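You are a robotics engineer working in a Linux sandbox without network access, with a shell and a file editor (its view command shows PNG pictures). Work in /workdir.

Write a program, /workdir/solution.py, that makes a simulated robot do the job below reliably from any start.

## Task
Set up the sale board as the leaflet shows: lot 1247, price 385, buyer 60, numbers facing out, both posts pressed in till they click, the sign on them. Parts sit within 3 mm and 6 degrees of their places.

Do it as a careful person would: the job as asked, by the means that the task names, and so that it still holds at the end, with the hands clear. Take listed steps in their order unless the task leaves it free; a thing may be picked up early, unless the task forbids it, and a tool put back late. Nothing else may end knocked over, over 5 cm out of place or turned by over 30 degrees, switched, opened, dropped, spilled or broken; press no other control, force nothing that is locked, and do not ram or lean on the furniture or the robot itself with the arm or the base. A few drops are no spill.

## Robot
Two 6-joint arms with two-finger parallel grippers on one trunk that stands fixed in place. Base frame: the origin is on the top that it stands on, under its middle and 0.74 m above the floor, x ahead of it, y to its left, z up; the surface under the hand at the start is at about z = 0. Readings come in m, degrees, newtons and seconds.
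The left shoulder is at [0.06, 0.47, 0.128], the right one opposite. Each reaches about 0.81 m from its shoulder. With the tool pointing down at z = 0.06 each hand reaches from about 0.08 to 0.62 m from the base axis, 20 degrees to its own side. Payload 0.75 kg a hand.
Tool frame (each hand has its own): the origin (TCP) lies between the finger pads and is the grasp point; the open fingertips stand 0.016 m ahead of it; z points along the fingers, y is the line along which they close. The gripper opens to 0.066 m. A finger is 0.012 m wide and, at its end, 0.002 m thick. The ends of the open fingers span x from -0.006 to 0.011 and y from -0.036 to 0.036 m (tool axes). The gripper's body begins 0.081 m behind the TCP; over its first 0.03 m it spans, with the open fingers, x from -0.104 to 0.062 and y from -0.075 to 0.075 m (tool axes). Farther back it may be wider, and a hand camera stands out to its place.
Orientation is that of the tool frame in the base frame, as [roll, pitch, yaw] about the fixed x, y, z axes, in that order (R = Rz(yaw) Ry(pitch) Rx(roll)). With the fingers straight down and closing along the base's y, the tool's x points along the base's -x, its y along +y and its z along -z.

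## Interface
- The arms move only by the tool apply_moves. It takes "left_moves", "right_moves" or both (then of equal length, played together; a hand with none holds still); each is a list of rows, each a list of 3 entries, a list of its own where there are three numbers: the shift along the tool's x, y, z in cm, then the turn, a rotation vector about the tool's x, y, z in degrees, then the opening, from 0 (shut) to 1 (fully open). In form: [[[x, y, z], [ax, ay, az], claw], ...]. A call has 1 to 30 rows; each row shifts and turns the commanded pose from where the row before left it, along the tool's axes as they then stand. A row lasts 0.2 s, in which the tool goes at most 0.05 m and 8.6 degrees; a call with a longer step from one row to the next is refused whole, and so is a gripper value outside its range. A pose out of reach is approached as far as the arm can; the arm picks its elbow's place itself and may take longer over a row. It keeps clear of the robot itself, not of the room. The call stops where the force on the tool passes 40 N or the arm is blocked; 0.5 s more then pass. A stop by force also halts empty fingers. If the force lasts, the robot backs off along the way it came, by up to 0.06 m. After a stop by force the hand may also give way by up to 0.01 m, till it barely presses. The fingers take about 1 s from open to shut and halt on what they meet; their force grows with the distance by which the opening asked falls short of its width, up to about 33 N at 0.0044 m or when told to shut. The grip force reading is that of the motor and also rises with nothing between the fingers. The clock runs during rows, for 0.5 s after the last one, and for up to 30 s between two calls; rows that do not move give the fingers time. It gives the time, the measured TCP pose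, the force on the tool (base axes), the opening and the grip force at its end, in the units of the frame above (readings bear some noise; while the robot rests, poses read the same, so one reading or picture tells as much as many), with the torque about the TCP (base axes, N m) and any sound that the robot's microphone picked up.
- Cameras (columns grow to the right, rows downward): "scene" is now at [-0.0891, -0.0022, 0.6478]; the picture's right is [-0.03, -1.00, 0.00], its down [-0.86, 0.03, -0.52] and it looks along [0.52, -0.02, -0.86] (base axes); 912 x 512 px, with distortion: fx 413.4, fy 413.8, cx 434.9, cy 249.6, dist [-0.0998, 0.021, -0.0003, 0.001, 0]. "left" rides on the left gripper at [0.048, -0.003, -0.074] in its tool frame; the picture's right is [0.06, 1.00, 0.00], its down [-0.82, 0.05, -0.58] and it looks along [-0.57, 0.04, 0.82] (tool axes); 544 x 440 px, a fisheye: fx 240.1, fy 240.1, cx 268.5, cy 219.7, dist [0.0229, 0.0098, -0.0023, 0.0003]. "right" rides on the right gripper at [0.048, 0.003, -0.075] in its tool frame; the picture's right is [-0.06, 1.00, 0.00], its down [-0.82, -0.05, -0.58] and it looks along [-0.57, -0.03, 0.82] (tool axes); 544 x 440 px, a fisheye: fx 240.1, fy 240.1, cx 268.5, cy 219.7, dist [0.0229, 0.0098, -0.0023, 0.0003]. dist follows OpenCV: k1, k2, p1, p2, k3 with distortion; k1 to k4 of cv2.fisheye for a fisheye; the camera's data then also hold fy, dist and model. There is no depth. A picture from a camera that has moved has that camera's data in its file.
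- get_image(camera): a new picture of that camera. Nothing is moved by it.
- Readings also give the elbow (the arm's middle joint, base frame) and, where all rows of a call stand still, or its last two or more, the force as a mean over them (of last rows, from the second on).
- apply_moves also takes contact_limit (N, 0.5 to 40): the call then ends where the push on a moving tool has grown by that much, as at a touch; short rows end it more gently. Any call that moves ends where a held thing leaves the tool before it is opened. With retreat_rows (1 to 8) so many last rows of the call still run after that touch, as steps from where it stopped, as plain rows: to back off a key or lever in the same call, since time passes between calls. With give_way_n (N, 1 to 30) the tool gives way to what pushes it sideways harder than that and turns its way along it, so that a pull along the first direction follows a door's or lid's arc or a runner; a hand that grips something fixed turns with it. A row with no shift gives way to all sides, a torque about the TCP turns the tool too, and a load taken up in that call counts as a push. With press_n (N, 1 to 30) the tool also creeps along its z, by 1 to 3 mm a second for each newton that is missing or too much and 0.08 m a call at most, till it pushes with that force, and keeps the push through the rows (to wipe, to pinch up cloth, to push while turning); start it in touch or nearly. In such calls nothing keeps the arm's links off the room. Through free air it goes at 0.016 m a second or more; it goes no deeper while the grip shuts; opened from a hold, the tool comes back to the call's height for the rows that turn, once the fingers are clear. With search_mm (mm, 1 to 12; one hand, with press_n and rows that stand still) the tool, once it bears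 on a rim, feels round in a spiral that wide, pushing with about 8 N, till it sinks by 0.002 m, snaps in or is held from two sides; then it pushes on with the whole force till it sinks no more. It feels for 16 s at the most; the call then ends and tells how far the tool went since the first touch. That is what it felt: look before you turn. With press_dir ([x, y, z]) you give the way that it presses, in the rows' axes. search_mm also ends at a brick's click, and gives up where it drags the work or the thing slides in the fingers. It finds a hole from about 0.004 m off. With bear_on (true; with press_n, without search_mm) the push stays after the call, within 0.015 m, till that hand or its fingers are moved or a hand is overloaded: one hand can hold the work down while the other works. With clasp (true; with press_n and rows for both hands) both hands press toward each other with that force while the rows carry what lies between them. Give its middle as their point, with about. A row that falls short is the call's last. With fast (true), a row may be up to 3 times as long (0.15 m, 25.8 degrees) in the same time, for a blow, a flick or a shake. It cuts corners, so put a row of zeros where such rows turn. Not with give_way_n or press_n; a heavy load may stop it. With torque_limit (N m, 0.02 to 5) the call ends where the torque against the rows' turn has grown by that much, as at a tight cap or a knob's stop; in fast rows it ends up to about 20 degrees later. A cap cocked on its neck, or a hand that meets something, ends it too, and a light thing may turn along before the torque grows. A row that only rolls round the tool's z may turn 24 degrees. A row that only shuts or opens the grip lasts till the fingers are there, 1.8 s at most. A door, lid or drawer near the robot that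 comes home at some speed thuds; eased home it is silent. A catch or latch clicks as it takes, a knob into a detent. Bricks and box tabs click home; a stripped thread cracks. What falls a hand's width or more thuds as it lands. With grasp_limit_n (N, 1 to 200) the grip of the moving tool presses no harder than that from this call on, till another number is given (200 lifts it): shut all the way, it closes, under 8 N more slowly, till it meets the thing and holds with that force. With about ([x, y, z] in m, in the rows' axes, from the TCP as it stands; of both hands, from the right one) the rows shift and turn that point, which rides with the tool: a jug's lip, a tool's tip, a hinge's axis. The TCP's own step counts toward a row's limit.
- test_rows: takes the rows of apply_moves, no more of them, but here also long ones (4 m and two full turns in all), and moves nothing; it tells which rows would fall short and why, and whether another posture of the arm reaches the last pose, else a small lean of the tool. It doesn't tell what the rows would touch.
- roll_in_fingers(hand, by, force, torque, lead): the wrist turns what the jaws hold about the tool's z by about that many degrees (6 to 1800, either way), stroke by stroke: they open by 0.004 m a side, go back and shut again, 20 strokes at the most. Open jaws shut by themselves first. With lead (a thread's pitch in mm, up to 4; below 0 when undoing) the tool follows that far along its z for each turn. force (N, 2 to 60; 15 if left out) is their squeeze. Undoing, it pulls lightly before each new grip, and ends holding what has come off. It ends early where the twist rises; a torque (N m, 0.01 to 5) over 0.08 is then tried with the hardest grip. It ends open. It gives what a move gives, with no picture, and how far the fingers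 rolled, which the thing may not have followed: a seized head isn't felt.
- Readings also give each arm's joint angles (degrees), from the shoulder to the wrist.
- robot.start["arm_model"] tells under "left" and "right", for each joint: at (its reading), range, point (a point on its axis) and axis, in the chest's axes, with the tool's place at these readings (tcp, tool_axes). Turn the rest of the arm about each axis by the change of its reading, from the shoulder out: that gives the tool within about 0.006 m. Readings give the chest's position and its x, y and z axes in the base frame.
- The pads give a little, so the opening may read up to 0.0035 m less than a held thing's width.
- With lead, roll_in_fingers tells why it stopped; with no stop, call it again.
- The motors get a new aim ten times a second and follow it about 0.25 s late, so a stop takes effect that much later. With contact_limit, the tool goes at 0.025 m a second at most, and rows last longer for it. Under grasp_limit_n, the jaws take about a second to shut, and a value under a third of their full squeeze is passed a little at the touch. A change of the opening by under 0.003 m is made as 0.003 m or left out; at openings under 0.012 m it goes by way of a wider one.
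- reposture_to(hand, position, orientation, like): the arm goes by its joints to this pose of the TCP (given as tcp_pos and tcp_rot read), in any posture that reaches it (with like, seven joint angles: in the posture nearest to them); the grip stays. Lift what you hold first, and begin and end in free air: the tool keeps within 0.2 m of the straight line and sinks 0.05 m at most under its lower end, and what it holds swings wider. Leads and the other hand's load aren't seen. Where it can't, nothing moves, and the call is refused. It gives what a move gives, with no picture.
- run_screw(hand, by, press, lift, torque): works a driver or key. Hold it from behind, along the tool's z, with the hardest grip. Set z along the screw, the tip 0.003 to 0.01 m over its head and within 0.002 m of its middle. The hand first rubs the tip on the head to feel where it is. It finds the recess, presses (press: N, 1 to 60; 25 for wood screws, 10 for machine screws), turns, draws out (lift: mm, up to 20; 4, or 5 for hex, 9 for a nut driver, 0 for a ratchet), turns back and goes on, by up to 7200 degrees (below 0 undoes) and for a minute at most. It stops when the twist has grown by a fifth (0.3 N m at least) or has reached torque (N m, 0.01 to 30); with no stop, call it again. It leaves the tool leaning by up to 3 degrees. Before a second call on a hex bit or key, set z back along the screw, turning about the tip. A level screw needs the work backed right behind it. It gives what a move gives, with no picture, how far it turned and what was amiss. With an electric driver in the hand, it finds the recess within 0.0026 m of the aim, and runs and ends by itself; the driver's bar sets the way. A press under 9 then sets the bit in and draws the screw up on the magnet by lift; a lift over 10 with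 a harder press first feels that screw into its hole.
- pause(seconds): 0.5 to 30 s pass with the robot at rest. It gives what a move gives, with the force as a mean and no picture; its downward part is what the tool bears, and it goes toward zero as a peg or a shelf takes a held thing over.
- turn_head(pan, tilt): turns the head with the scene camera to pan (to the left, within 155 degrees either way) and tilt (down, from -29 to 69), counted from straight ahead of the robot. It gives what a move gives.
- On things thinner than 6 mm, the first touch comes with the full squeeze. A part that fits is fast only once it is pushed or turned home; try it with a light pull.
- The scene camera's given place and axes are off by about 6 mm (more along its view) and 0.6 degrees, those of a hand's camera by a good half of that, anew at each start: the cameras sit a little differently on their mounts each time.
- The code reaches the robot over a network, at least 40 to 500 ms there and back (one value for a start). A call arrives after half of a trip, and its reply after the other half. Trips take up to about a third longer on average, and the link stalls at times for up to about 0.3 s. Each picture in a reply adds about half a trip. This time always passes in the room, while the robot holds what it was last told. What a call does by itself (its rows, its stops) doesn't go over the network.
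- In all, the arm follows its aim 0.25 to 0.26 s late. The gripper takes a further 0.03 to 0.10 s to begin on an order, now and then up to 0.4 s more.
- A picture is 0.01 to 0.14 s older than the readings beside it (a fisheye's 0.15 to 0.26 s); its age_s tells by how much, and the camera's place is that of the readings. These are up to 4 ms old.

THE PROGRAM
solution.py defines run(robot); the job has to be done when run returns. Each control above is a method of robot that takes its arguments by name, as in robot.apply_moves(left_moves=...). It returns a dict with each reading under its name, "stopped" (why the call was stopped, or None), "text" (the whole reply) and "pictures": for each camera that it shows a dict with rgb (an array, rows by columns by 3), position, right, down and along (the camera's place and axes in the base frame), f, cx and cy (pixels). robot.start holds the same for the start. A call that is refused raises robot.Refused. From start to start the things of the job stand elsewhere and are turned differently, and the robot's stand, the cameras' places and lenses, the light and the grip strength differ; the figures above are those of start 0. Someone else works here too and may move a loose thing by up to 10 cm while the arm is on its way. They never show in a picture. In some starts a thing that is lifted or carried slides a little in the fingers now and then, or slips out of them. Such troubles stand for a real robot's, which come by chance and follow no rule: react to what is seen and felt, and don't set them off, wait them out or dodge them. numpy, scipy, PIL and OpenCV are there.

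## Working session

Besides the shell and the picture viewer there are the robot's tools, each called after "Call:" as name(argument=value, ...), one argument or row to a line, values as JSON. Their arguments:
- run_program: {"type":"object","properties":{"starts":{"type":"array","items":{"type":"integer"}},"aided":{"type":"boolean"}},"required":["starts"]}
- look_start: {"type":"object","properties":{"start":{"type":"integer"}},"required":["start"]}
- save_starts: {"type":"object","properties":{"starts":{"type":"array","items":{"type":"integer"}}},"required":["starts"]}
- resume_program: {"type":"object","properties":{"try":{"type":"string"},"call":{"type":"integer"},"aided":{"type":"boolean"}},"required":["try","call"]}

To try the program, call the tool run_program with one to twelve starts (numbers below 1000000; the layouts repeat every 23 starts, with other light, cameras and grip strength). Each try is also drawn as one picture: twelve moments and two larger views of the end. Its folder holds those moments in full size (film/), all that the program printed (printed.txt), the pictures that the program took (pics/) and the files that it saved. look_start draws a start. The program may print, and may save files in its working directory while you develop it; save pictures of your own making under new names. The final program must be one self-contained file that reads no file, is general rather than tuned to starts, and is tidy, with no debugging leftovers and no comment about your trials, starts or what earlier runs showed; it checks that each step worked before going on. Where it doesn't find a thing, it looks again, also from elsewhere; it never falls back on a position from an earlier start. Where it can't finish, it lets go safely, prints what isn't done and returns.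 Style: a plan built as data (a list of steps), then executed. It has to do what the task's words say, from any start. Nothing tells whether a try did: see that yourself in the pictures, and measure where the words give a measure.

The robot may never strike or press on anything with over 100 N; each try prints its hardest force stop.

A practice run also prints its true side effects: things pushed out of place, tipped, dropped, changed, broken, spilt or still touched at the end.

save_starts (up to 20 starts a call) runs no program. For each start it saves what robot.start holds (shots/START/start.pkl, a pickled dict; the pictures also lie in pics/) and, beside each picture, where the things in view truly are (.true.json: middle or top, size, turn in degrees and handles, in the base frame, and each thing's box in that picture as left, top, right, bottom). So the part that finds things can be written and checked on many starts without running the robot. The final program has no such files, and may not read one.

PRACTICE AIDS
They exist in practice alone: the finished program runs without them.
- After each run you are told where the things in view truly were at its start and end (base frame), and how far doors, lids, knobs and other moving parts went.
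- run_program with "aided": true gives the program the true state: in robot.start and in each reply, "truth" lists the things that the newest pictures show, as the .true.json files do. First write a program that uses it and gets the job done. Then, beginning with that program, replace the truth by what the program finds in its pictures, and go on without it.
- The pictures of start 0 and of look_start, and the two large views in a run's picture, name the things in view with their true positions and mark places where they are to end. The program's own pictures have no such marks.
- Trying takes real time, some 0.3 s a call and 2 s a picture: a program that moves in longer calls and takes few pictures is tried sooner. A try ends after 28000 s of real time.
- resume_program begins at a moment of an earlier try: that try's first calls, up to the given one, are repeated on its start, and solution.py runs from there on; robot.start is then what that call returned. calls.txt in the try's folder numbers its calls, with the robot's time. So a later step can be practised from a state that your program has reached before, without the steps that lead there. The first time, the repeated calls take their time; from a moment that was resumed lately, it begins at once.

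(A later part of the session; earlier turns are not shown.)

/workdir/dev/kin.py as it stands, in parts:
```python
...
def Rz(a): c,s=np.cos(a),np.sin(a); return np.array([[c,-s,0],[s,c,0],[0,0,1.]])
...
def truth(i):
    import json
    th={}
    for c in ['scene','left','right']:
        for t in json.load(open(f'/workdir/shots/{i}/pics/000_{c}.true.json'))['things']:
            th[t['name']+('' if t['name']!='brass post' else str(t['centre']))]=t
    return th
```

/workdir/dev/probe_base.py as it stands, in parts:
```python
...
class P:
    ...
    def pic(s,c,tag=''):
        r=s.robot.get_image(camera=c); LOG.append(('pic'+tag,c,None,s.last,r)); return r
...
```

```bash
cd /workdir; python3 - <<'E'
import pickle,numpy as np
L=pickle.load(open('runs/005_start1/log.pkl','rb'))
last=None
for k,(tag,h,p,R,r) in enumerate(L):
    b=[t for t in r.get('truth',[]) if t['name']=='stepped board']
    if b and (b[0]['centre'],b[0]['yaw'])!=last:
        last=(b[0]['centre'],b[0]['yaw']); print(k,tag,h,last, L[k-1][4].get('t'), L[k-1][2])
    if p is not None and np.linalg.norm(np.array(r[h+'_tcp_pos'])-p)>.03 :
        print(k,r['text']); break
E
head -30 runs/005_start1/printed.txt | cut -c1-150
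```

```text
0 start None ([0.321, -0.013, 0.066], -90.0) 139.9 [0.25 0.45 0.3 ]
19 pic right ([0.362, -0.005, 0.066], -89.0) 26.7 [ 0.28154378 -0.07829933  0.18740528]
20 view right ([0.404, 0.003, 0.066], -88.0) None None
104 t: 120.8
left_tcp_pos: [0.2096, 0.1387, 0.2697]
left_tcp_rot: [-179.8, -20.0, 19.2]
left_wrist_force: [2.1, -11.6, 5.6]
left_moment: [0.18, 0.15, 0.11]
left_gripper_width: 0.066
left_grasp_force: 0.0
left_joint angles: [76.5, 1.3, 0.0, 82.9, -20.1, 97.6, -86.7]
left_elbow: [0.0749, 0.406, 0.427]
left hand out of reach, approached as far as the arm can: row 5 (row 5: the arm would meet the robot's body; short by 0.004 m and 1.0 degrees)
right_tcp_pos: [0.2481, -0.4523, 0.3041]
right_tcp_rot: [-179.7, -1.4, 179.6]
right_wrist_force: [0.9, 0.5, 0.7]
right_moment: [0.01, -0.03, 0.0]
right_gripper_width: 0.066
right_grasp_force: 0.1
right_joint angles: [5.5, -29.0, 0.0, 102.6, -0.2, 107.9, 5.8]
right_elbow: [-0.0329, -0.479, 0.4193]
left joints allow a turn about the tool's z of: [80.0, -260.0]
chest position: [-0.0, 0.0, 0.1281]
chest axes: [[1.0, 0.0, 0.0], [0.0, 1.0, 0.0], [0.0, 0.0, 1.0]]
head pan, tilt: [2.7, 56.5]
{'name': 'stepped board', 'centre': [0.321, -0.013, 0.066], 'size': [0.31, 0.2, 0.132], 'yaw': -90.0, 'tilt': 0, 'foot_top_z': [0.0, 0.132]}
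park left t 3.3 cmd [0.25 0.45 0.3 ] err mm [-1.   2.8 -0.9] rot [-0.9  0.3  0.1] F [5.0, -0.5, 4.9] w 0.066 0.0 None 
park right t 5.5 cmd [ 0.25 -0.45  0.3 ] err mm [ 2.8 -0.4 -2.3] rot [ 0.5 -0.1  0. ] F [6.2, 0.9, 3.9] w 0.066 0.1 None 
view right t 12.4 cmd [ 0.2035 -0.0837  0.2892] err mm [ 0.  -2.  -1.3] rot [-0.5 -0.3 -0.2] F [-4.5, -12.0, -7.8] w 0.066 0.1 None 
view right t 14.6 cmd [ 0.4033 -0.1029  0.2097] err mm [-0.   0.7  4.5] rot [ 0.5 -0.2  0.1] F [1.4, 2.1, 5.2] w 0.066 0.2 None 
view right t 16.8 cmd [ 0.3622 -0.1311  0.2265] err mm [ 1.8  3.1 -9.5] rot [-0.9  0.3  0.3] F [5.8, 7.3, -1.5] w 0.066 0.0 None 
view right t 18.6 cmd [ 0.2832 -0.0485  0.1933] err mm [-1.8 -1.4 -0. ] rot [-0.6 -0.1  0.4] F [-6.0, -11.3, -3.5] w 0.066 0.1 None 
view right t 20.6 cmd [ 0.3191 -0.1695  0.2522] err mm [ 2.4  3.6 -5.6] rot [-0.2  0.   0.5] F [7.7, 9.4, 3.3] w 0.066 0.0 None 
view right t 22.9 cmd [ 0.33   -0.2131  0.2139] err mm [ 1.8  0.5 -3.9] rot [-0.4  0.3  0.7] F [10.2, 6.6, 3.5] w 0.066 0.1 None 
view right t 24.7 cmd [ 0.3424 -0.1708  0.2588] err mm [-2.  -0.9 -0.2] rot [0.6 0.1 0.1] F [-7.9, -7.9, -6.7] w 0.066 0.1 None 
view right t 26.7 cmd [ 0.2815 -0.0783  0.1874] err mm [-2.  -2.2 -0.6] rot [-0.2  0.2  0.4] F [-6.9, -13.0, -5.7] w 0.066 0.0 None 
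view right t 28.6 cmd [ 0.3459 -0.1804  0.221 ] err mm [ 2.8 -0.8 -8.3] rot [-0.8  0.3  0.2] F [9.4, 9.2, 4.4] w 0.066 0.1 None 
view right t 30.8 cmd [ 0.3951 -0.2592  0.275 ] err mm [ 1.9 -1.7 -6. ] rot [-0.2  0.8  0.3] F [10.8, 6.2, 5.2] w 0.066 0.1 None 
view right t 33.1 cmd [ 0.2543 -0.0759  0.2407] err mm [-3.3 -1.4  0.3] rot [ 0.1 -0.2  0.5] F [-5.5, -11.6, -8.1] w 0.066 0.1 None 
view right t 35.7 cmd [ 0.3559 -0.0203  0.2541] err mm [-0.2 -1.9 -1.2] rot [-0.4  0.2  0.3] F [-7.8, -11.1, -5.6] w 0.066 0.0 None 
view right t 37.4 cmd [ 0.4068 -0.1248  0.2861] err mm [ 1.2  3.5 -7.2] rot [-0.7  0.9  0.3] F [10.2, 10.5, 7.0] w 0.066 0.1 None 
view right t 39.5 cmd [ 0.3054 -0.0106  0.2253] err mm [-2.2  2.9  0.7] rot [-0.4  0.2  0.3] F [-4.2, -6.6, -1.1] w 0.066 0.1 None 
view right t 41.3 cmd [ 0.3639 -0.0982  0.2074] err mm [ 3.   0.2 -7. ] rot [-1.   0.7  0. ] F [11.9, 15.0, 5.1] w 0.066 0.1 None 
view right t 43.3 cmd [ 0.2483 -0.1618  0.2215] err mm [ 2.9  3.6 -2.6] rot [-0.5  0.2  0.3] F [4.9, 8.8, 4.2] w 0.066 0.1 None 
view right t 45.2 cmd [ 0.2583 -0.0291  0.21  ] err mm [3.2 0.3 1. ] rot [-0.  -0.4  0. ] F [-8.5, -16.2, -7.3] w 0.066 0.1 None 
view right t 47.6 cmd [0.2484 0.0813 0.2087] err mm [  1.4  -2.1 -17. ] rot [-2.7  2.  -0.4] F [5.1, 22.4, 4.9] w 0.066 0.1 None 
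view right t 49.7 cmd [ 0.2311 -0.0602  0.2177] err mm [ 1.6 -2.  -6.1] rot [-1.6  1.1 -0.4] F [5.7, 13.5, 2.9] w 0.066 0.1 None 
view right t 52.2 cmd [ 0.3775 -0.1447  0.2124] err mm [-0.6 -8.  -3. ] rot [-0.9  1.3 -0.5] F [-12.4, -9.6, -5.8] w 0.066 0.1 None 
view right t 54.2 cmd [ 0.2505 -0.0668  0.233 ] err mm [-0.4 -1.6 -5.6] rot [-1.7  1.9 -0.1] F [7.9, 15.1, 5.9] w 0.066 0.0 None 
view right t 56.1 cmd [ 0.2803 -0.1126  0.243 ] err mm [ 3.3 -3.8  1.2] rot [-0.7  0.4 -0.3] F [2.3, 3.0, 1.7] w 0.066 0.0 None 
view right t 58.1 cmd [ 0.2469 -0.0133  0.2519] err mm [-2.6 -2.8  0.2] rot [-0.9  1.8 -0.1] F [-7.5, -16.8, -10.4] w 0.066 0.1 None 
view right t 60.0 cmd [ 0.1956 -0.0757  0.2962] err mm [ 1.   0.9 -3.5] rot [-1.9  1.5 -0.1] F [5.1, 14.9, 8.4] w 0.066 0.1 None 
view right t 62.3 cmd [ 0.3433 -0.0915  0.2929] err mm [ 3.1 -2.4 -2.9] rot [-1.   1.5 -0.5] F [1.2, 2.1, 2.4] w 0.066 0.0 None 
view right t 65.2 cmd [ 0.4189 -0.2121  0.2484] err mm [ 2.3 -5.  -7.2] rot [-1.2  2.1 -0. ] F [11.7, 5.3, 3.7] w 0.066 0.1 None 
view right t 67.6 cmd [ 0.2248 -0.0418  0.2222] err mm [-1.3 -5.8 -1.7] rot [-0.9  1.4 -0. ] F [-5.8, -10.5, -5.5] w 0.066 0.1 None 
```

```bash
cd /workdir
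python3 - <<'E'
import pickle,numpy as np,cv2
L=pickle.load(open('runs/005_start2/log.pkl','rb'))
P=[(k,l) for k,l in enumerate(L) if l[0]=='pic' and l[1]!='scene']
P.sort(key=lambda a:a[1][4]['pictures'][a[1][1]]['position'][2])
ims=[l[4]['pictures'][l[1]]['rgb'][:300,:,::-1] for k,l in P[:6]]
print([k for k,l in P[:6]])
ims=[cv2.resize(i,None,fx=1.7,fy=1.7,interpolation=cv2.INTER_CUBIC) for i in ims]
cv2.imwrite('dev/v.png',np.vstack([np.hstack(ims[i:i+2]) for i in (0,2,4)]))
E
```

```text
[17, 45, 111, 35, 31, 57]
```

View /workdir/dev/v.png

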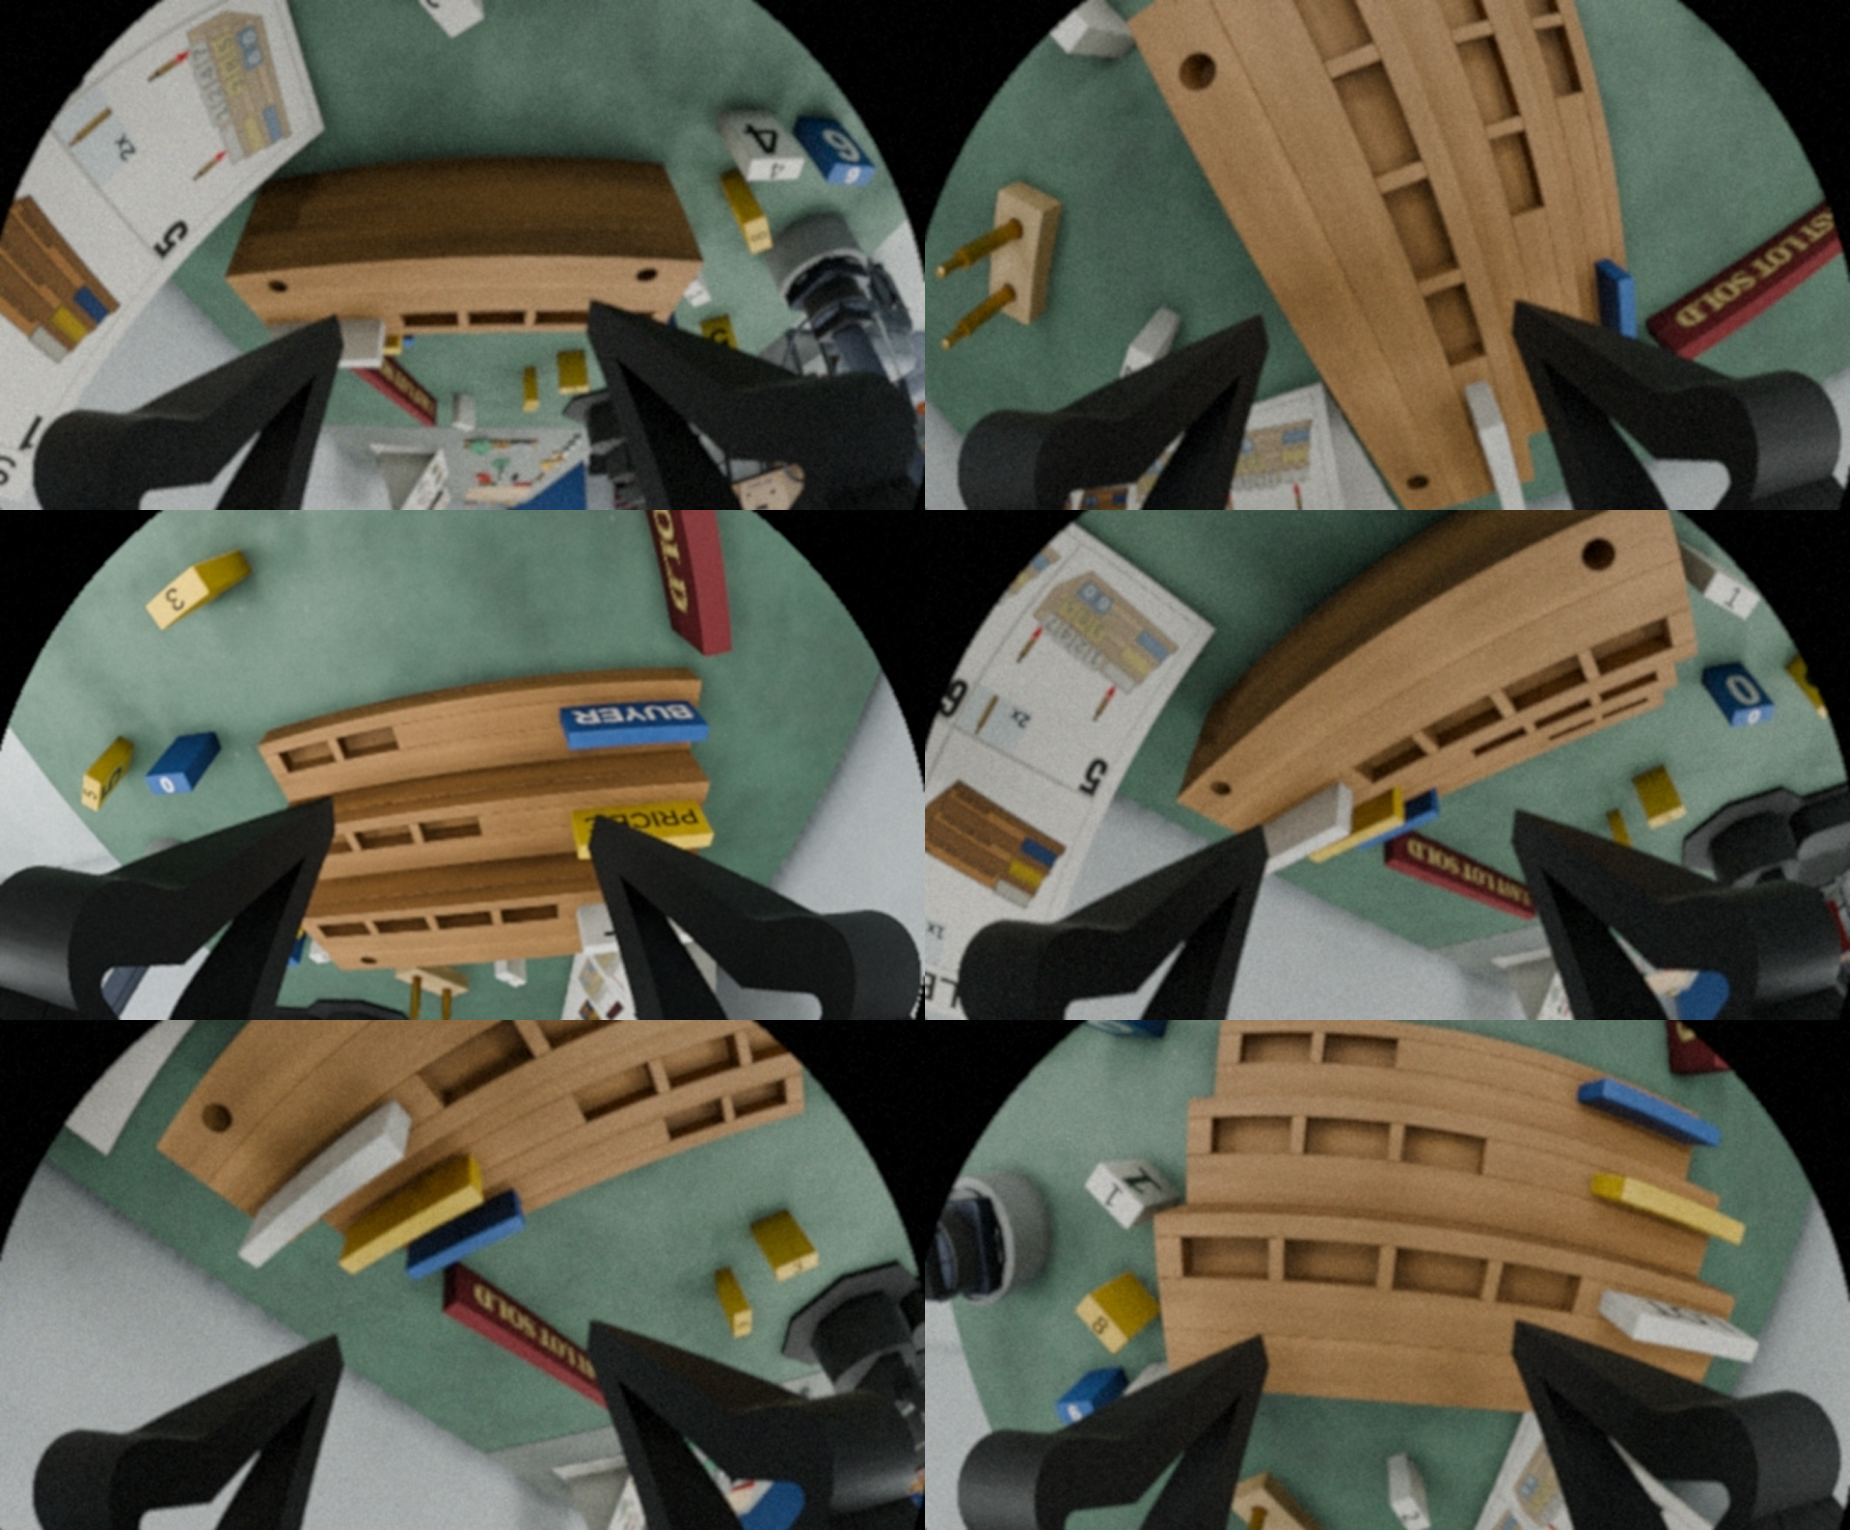

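```bash
cd /workdir/dev; cat > vis.py <<'E'
import numpy as np, cv2, pickle
from kin import *
class Cam:
    def __init__(s,pic):
        s.rgb=pic['rgb']; s.p=np.array(pic['position'],float)
        R=np.array([pic['right'],pic['down'],pic['along']]).T; u,_,v=np.linalg.svd(R); s.R=u@v
        s.f=np.array([pic['f'],pic['fy']]); s.c=np.array([pic['cx'],pic['cy']]); s.k=np.array(pic['dist']); s.fish=pic['model']=='fisheye'
    def lens(s,P):
        if s.fish:
            r=np.hypot(P[...,0],P[...,1])+1e-12; t=np.arctan2(r,P[...,2]); t2=t*t
            d=t*(1+t2*(s.k[0]+t2*(s.k[1]+t2*(s.k[2]+t2*s.k[3]))))
            return P[...,:2]*(d/r)[...,None]*s.f+s.c
        x,y=P[...,0]/P[...,2],P[...,1]/P[...,2]; r2=x*x+y*y; k=s.k
        g=1+r2*(k[0]+r2*(k[1]+r2*k[4]))
        return np.stack([x*g+2*k[2]*x*y+k[3]*(r2+2*x*x),y*g+k[2]*(r2+2*y*y)+2*k[3]*x*y],-1)*s.f+s.c
    def proj(s,P): return s.lens((np.asarray(P)-s.p)@s.R)
def draw(im,uv,col,k,off=(0,0)):
    q=((uv-off+.5)*k-.5)*16
    cv2.polylines(im,[np.round(q).astype(np.int32)],False,col,1,cv2.LINE_AA,4)
def line(a,b,n=12): return np.linspace(a,b,n)
E
cat > t1.py <<'E'
from vis import *
import sys
out=[]
for i in (21,20):
    s=pickle.load(open(f'../shots/{i}/start.pkl','rb')); c=Cam(s['pictures']['scene']); b=truth(i)['stepped board']
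    Rb=Rz(np.radians(b['yaw'])); pb=np.array(b['centre'][:2]+[0])
    x0,y0,x1,y1=b['box']; x0-=10;y0-=10;x1+=10;y1+=10;k=4
    im=cv2.resize(c.rgb[y0:y1,x0:x1,::-1],None,fx=k,fy=k,interpolation=cv2.INTER_CUBIC)
    def rect(xa,xb,ya,yb,z,col=(0,0,255)):
        P=np.array([[xa,ya,z],[xb,ya,z],[xb,yb,z],[xa,yb,z],[xa,ya,z]])
        draw(im,c.proj(np.vstack([line(P[j],P[j+1]) for j in range(4)])@Rb.T+pb),col,k,(x0,y0))
    Y=[-.1,-.044,.012,.1];H=[.02,.058,.096]
    rect(-.155,.155,-.1,.1,0,(255,255,0))
    for r in range(3):
        rect(-.155,.155,Y[r],Y[r+1],H[r])
        for j in range(r+2):
            x=.125-.05*j; y=Y[r]+.02
            rect(x-.021,x+.021,y-.01,y+.01,H[r],(255,0,0))
        rect(-.15,-.06,Y[r]+.014,Y[r]+.026,H[r]+.036,(0,255,0))
    for x in(-.12,.12): rect(x-.007,x+.007,.071,.085,H[2])
    out.append(cv2.copyMakeBorder(im,0,1000-im.shape[0],0,0,0))
cv2.imwrite('v.png',np.hstack(out))
E
python3 t1.py
```

```text
Traceback (most recent call last):
  File "/workdir/dev/t1.py", line 8, in <module>
    im=cv2.resize(c.rgb[y0:y1,x0:x1,::-1],None,fx=k,fy=k,interpolation=cv2.INTER_CUBIC)
cv2.error: OpenCV(4.12.0) /io/opencv/modules/imgproc/src/resize.cpp:4208: error: (-215:Assertion failed) !ssize.empty() in function 'resize'
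```

View /workdir/dev/v.png

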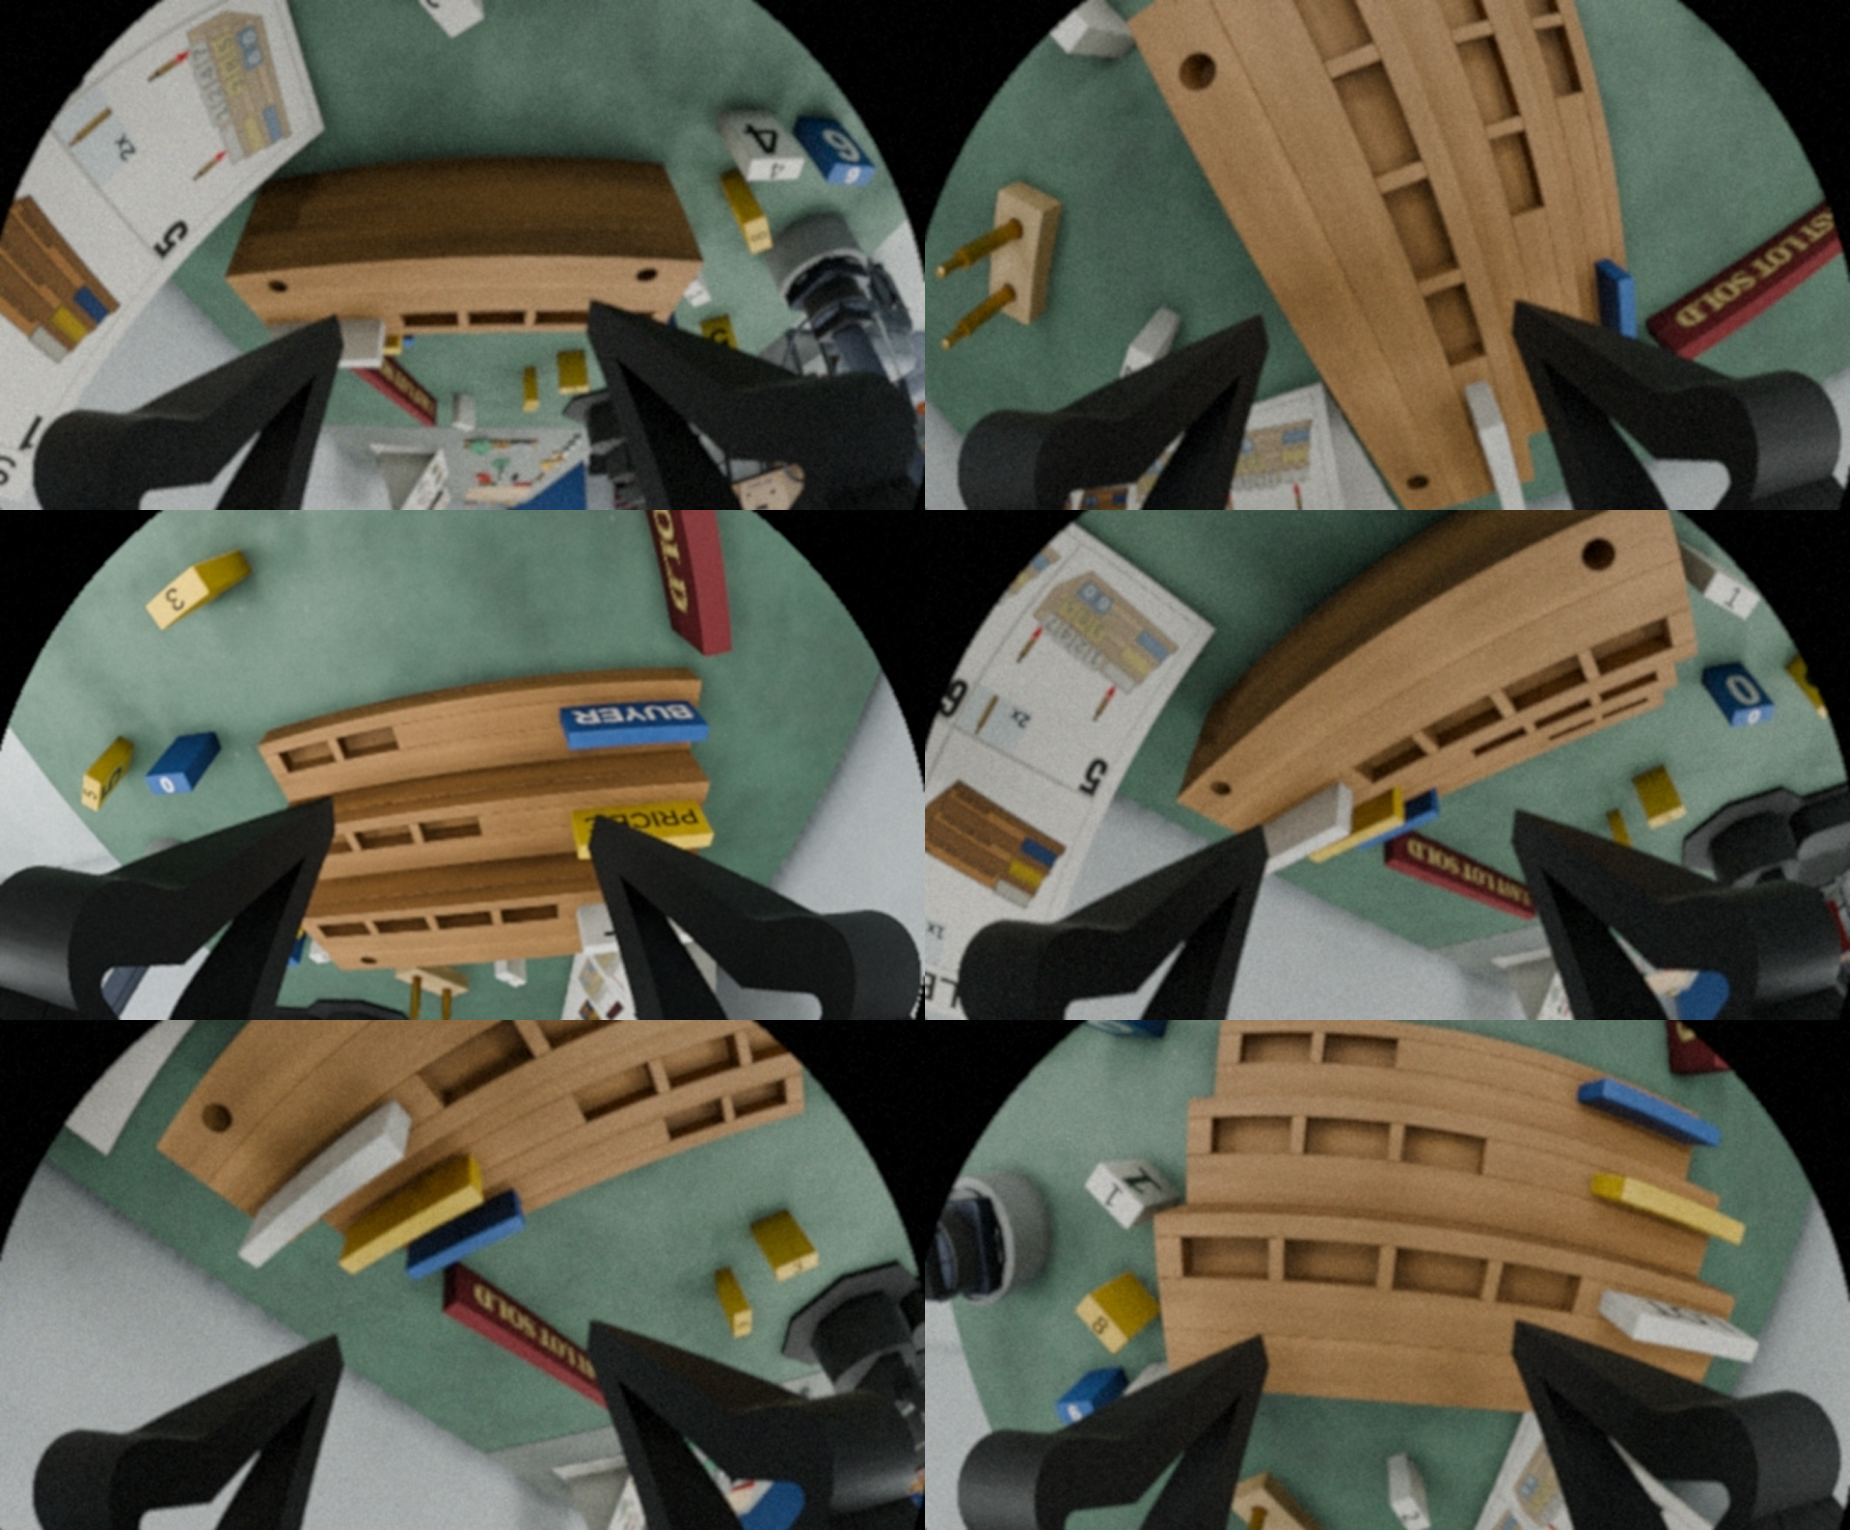

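```bash
cd /workdir/dev; sed -i "s/x0,y0,x1,y1=b\['box'\];/import json; x0,y0,x1,y1=[t for t in json.load(open(f'..\/shots\/{i}\/pics\/000_scene.true.json'))['things'] if t['name']=='stepped board'][0]['box'];/" t1.py; python3 t1.py
```

```text
(no output)
```

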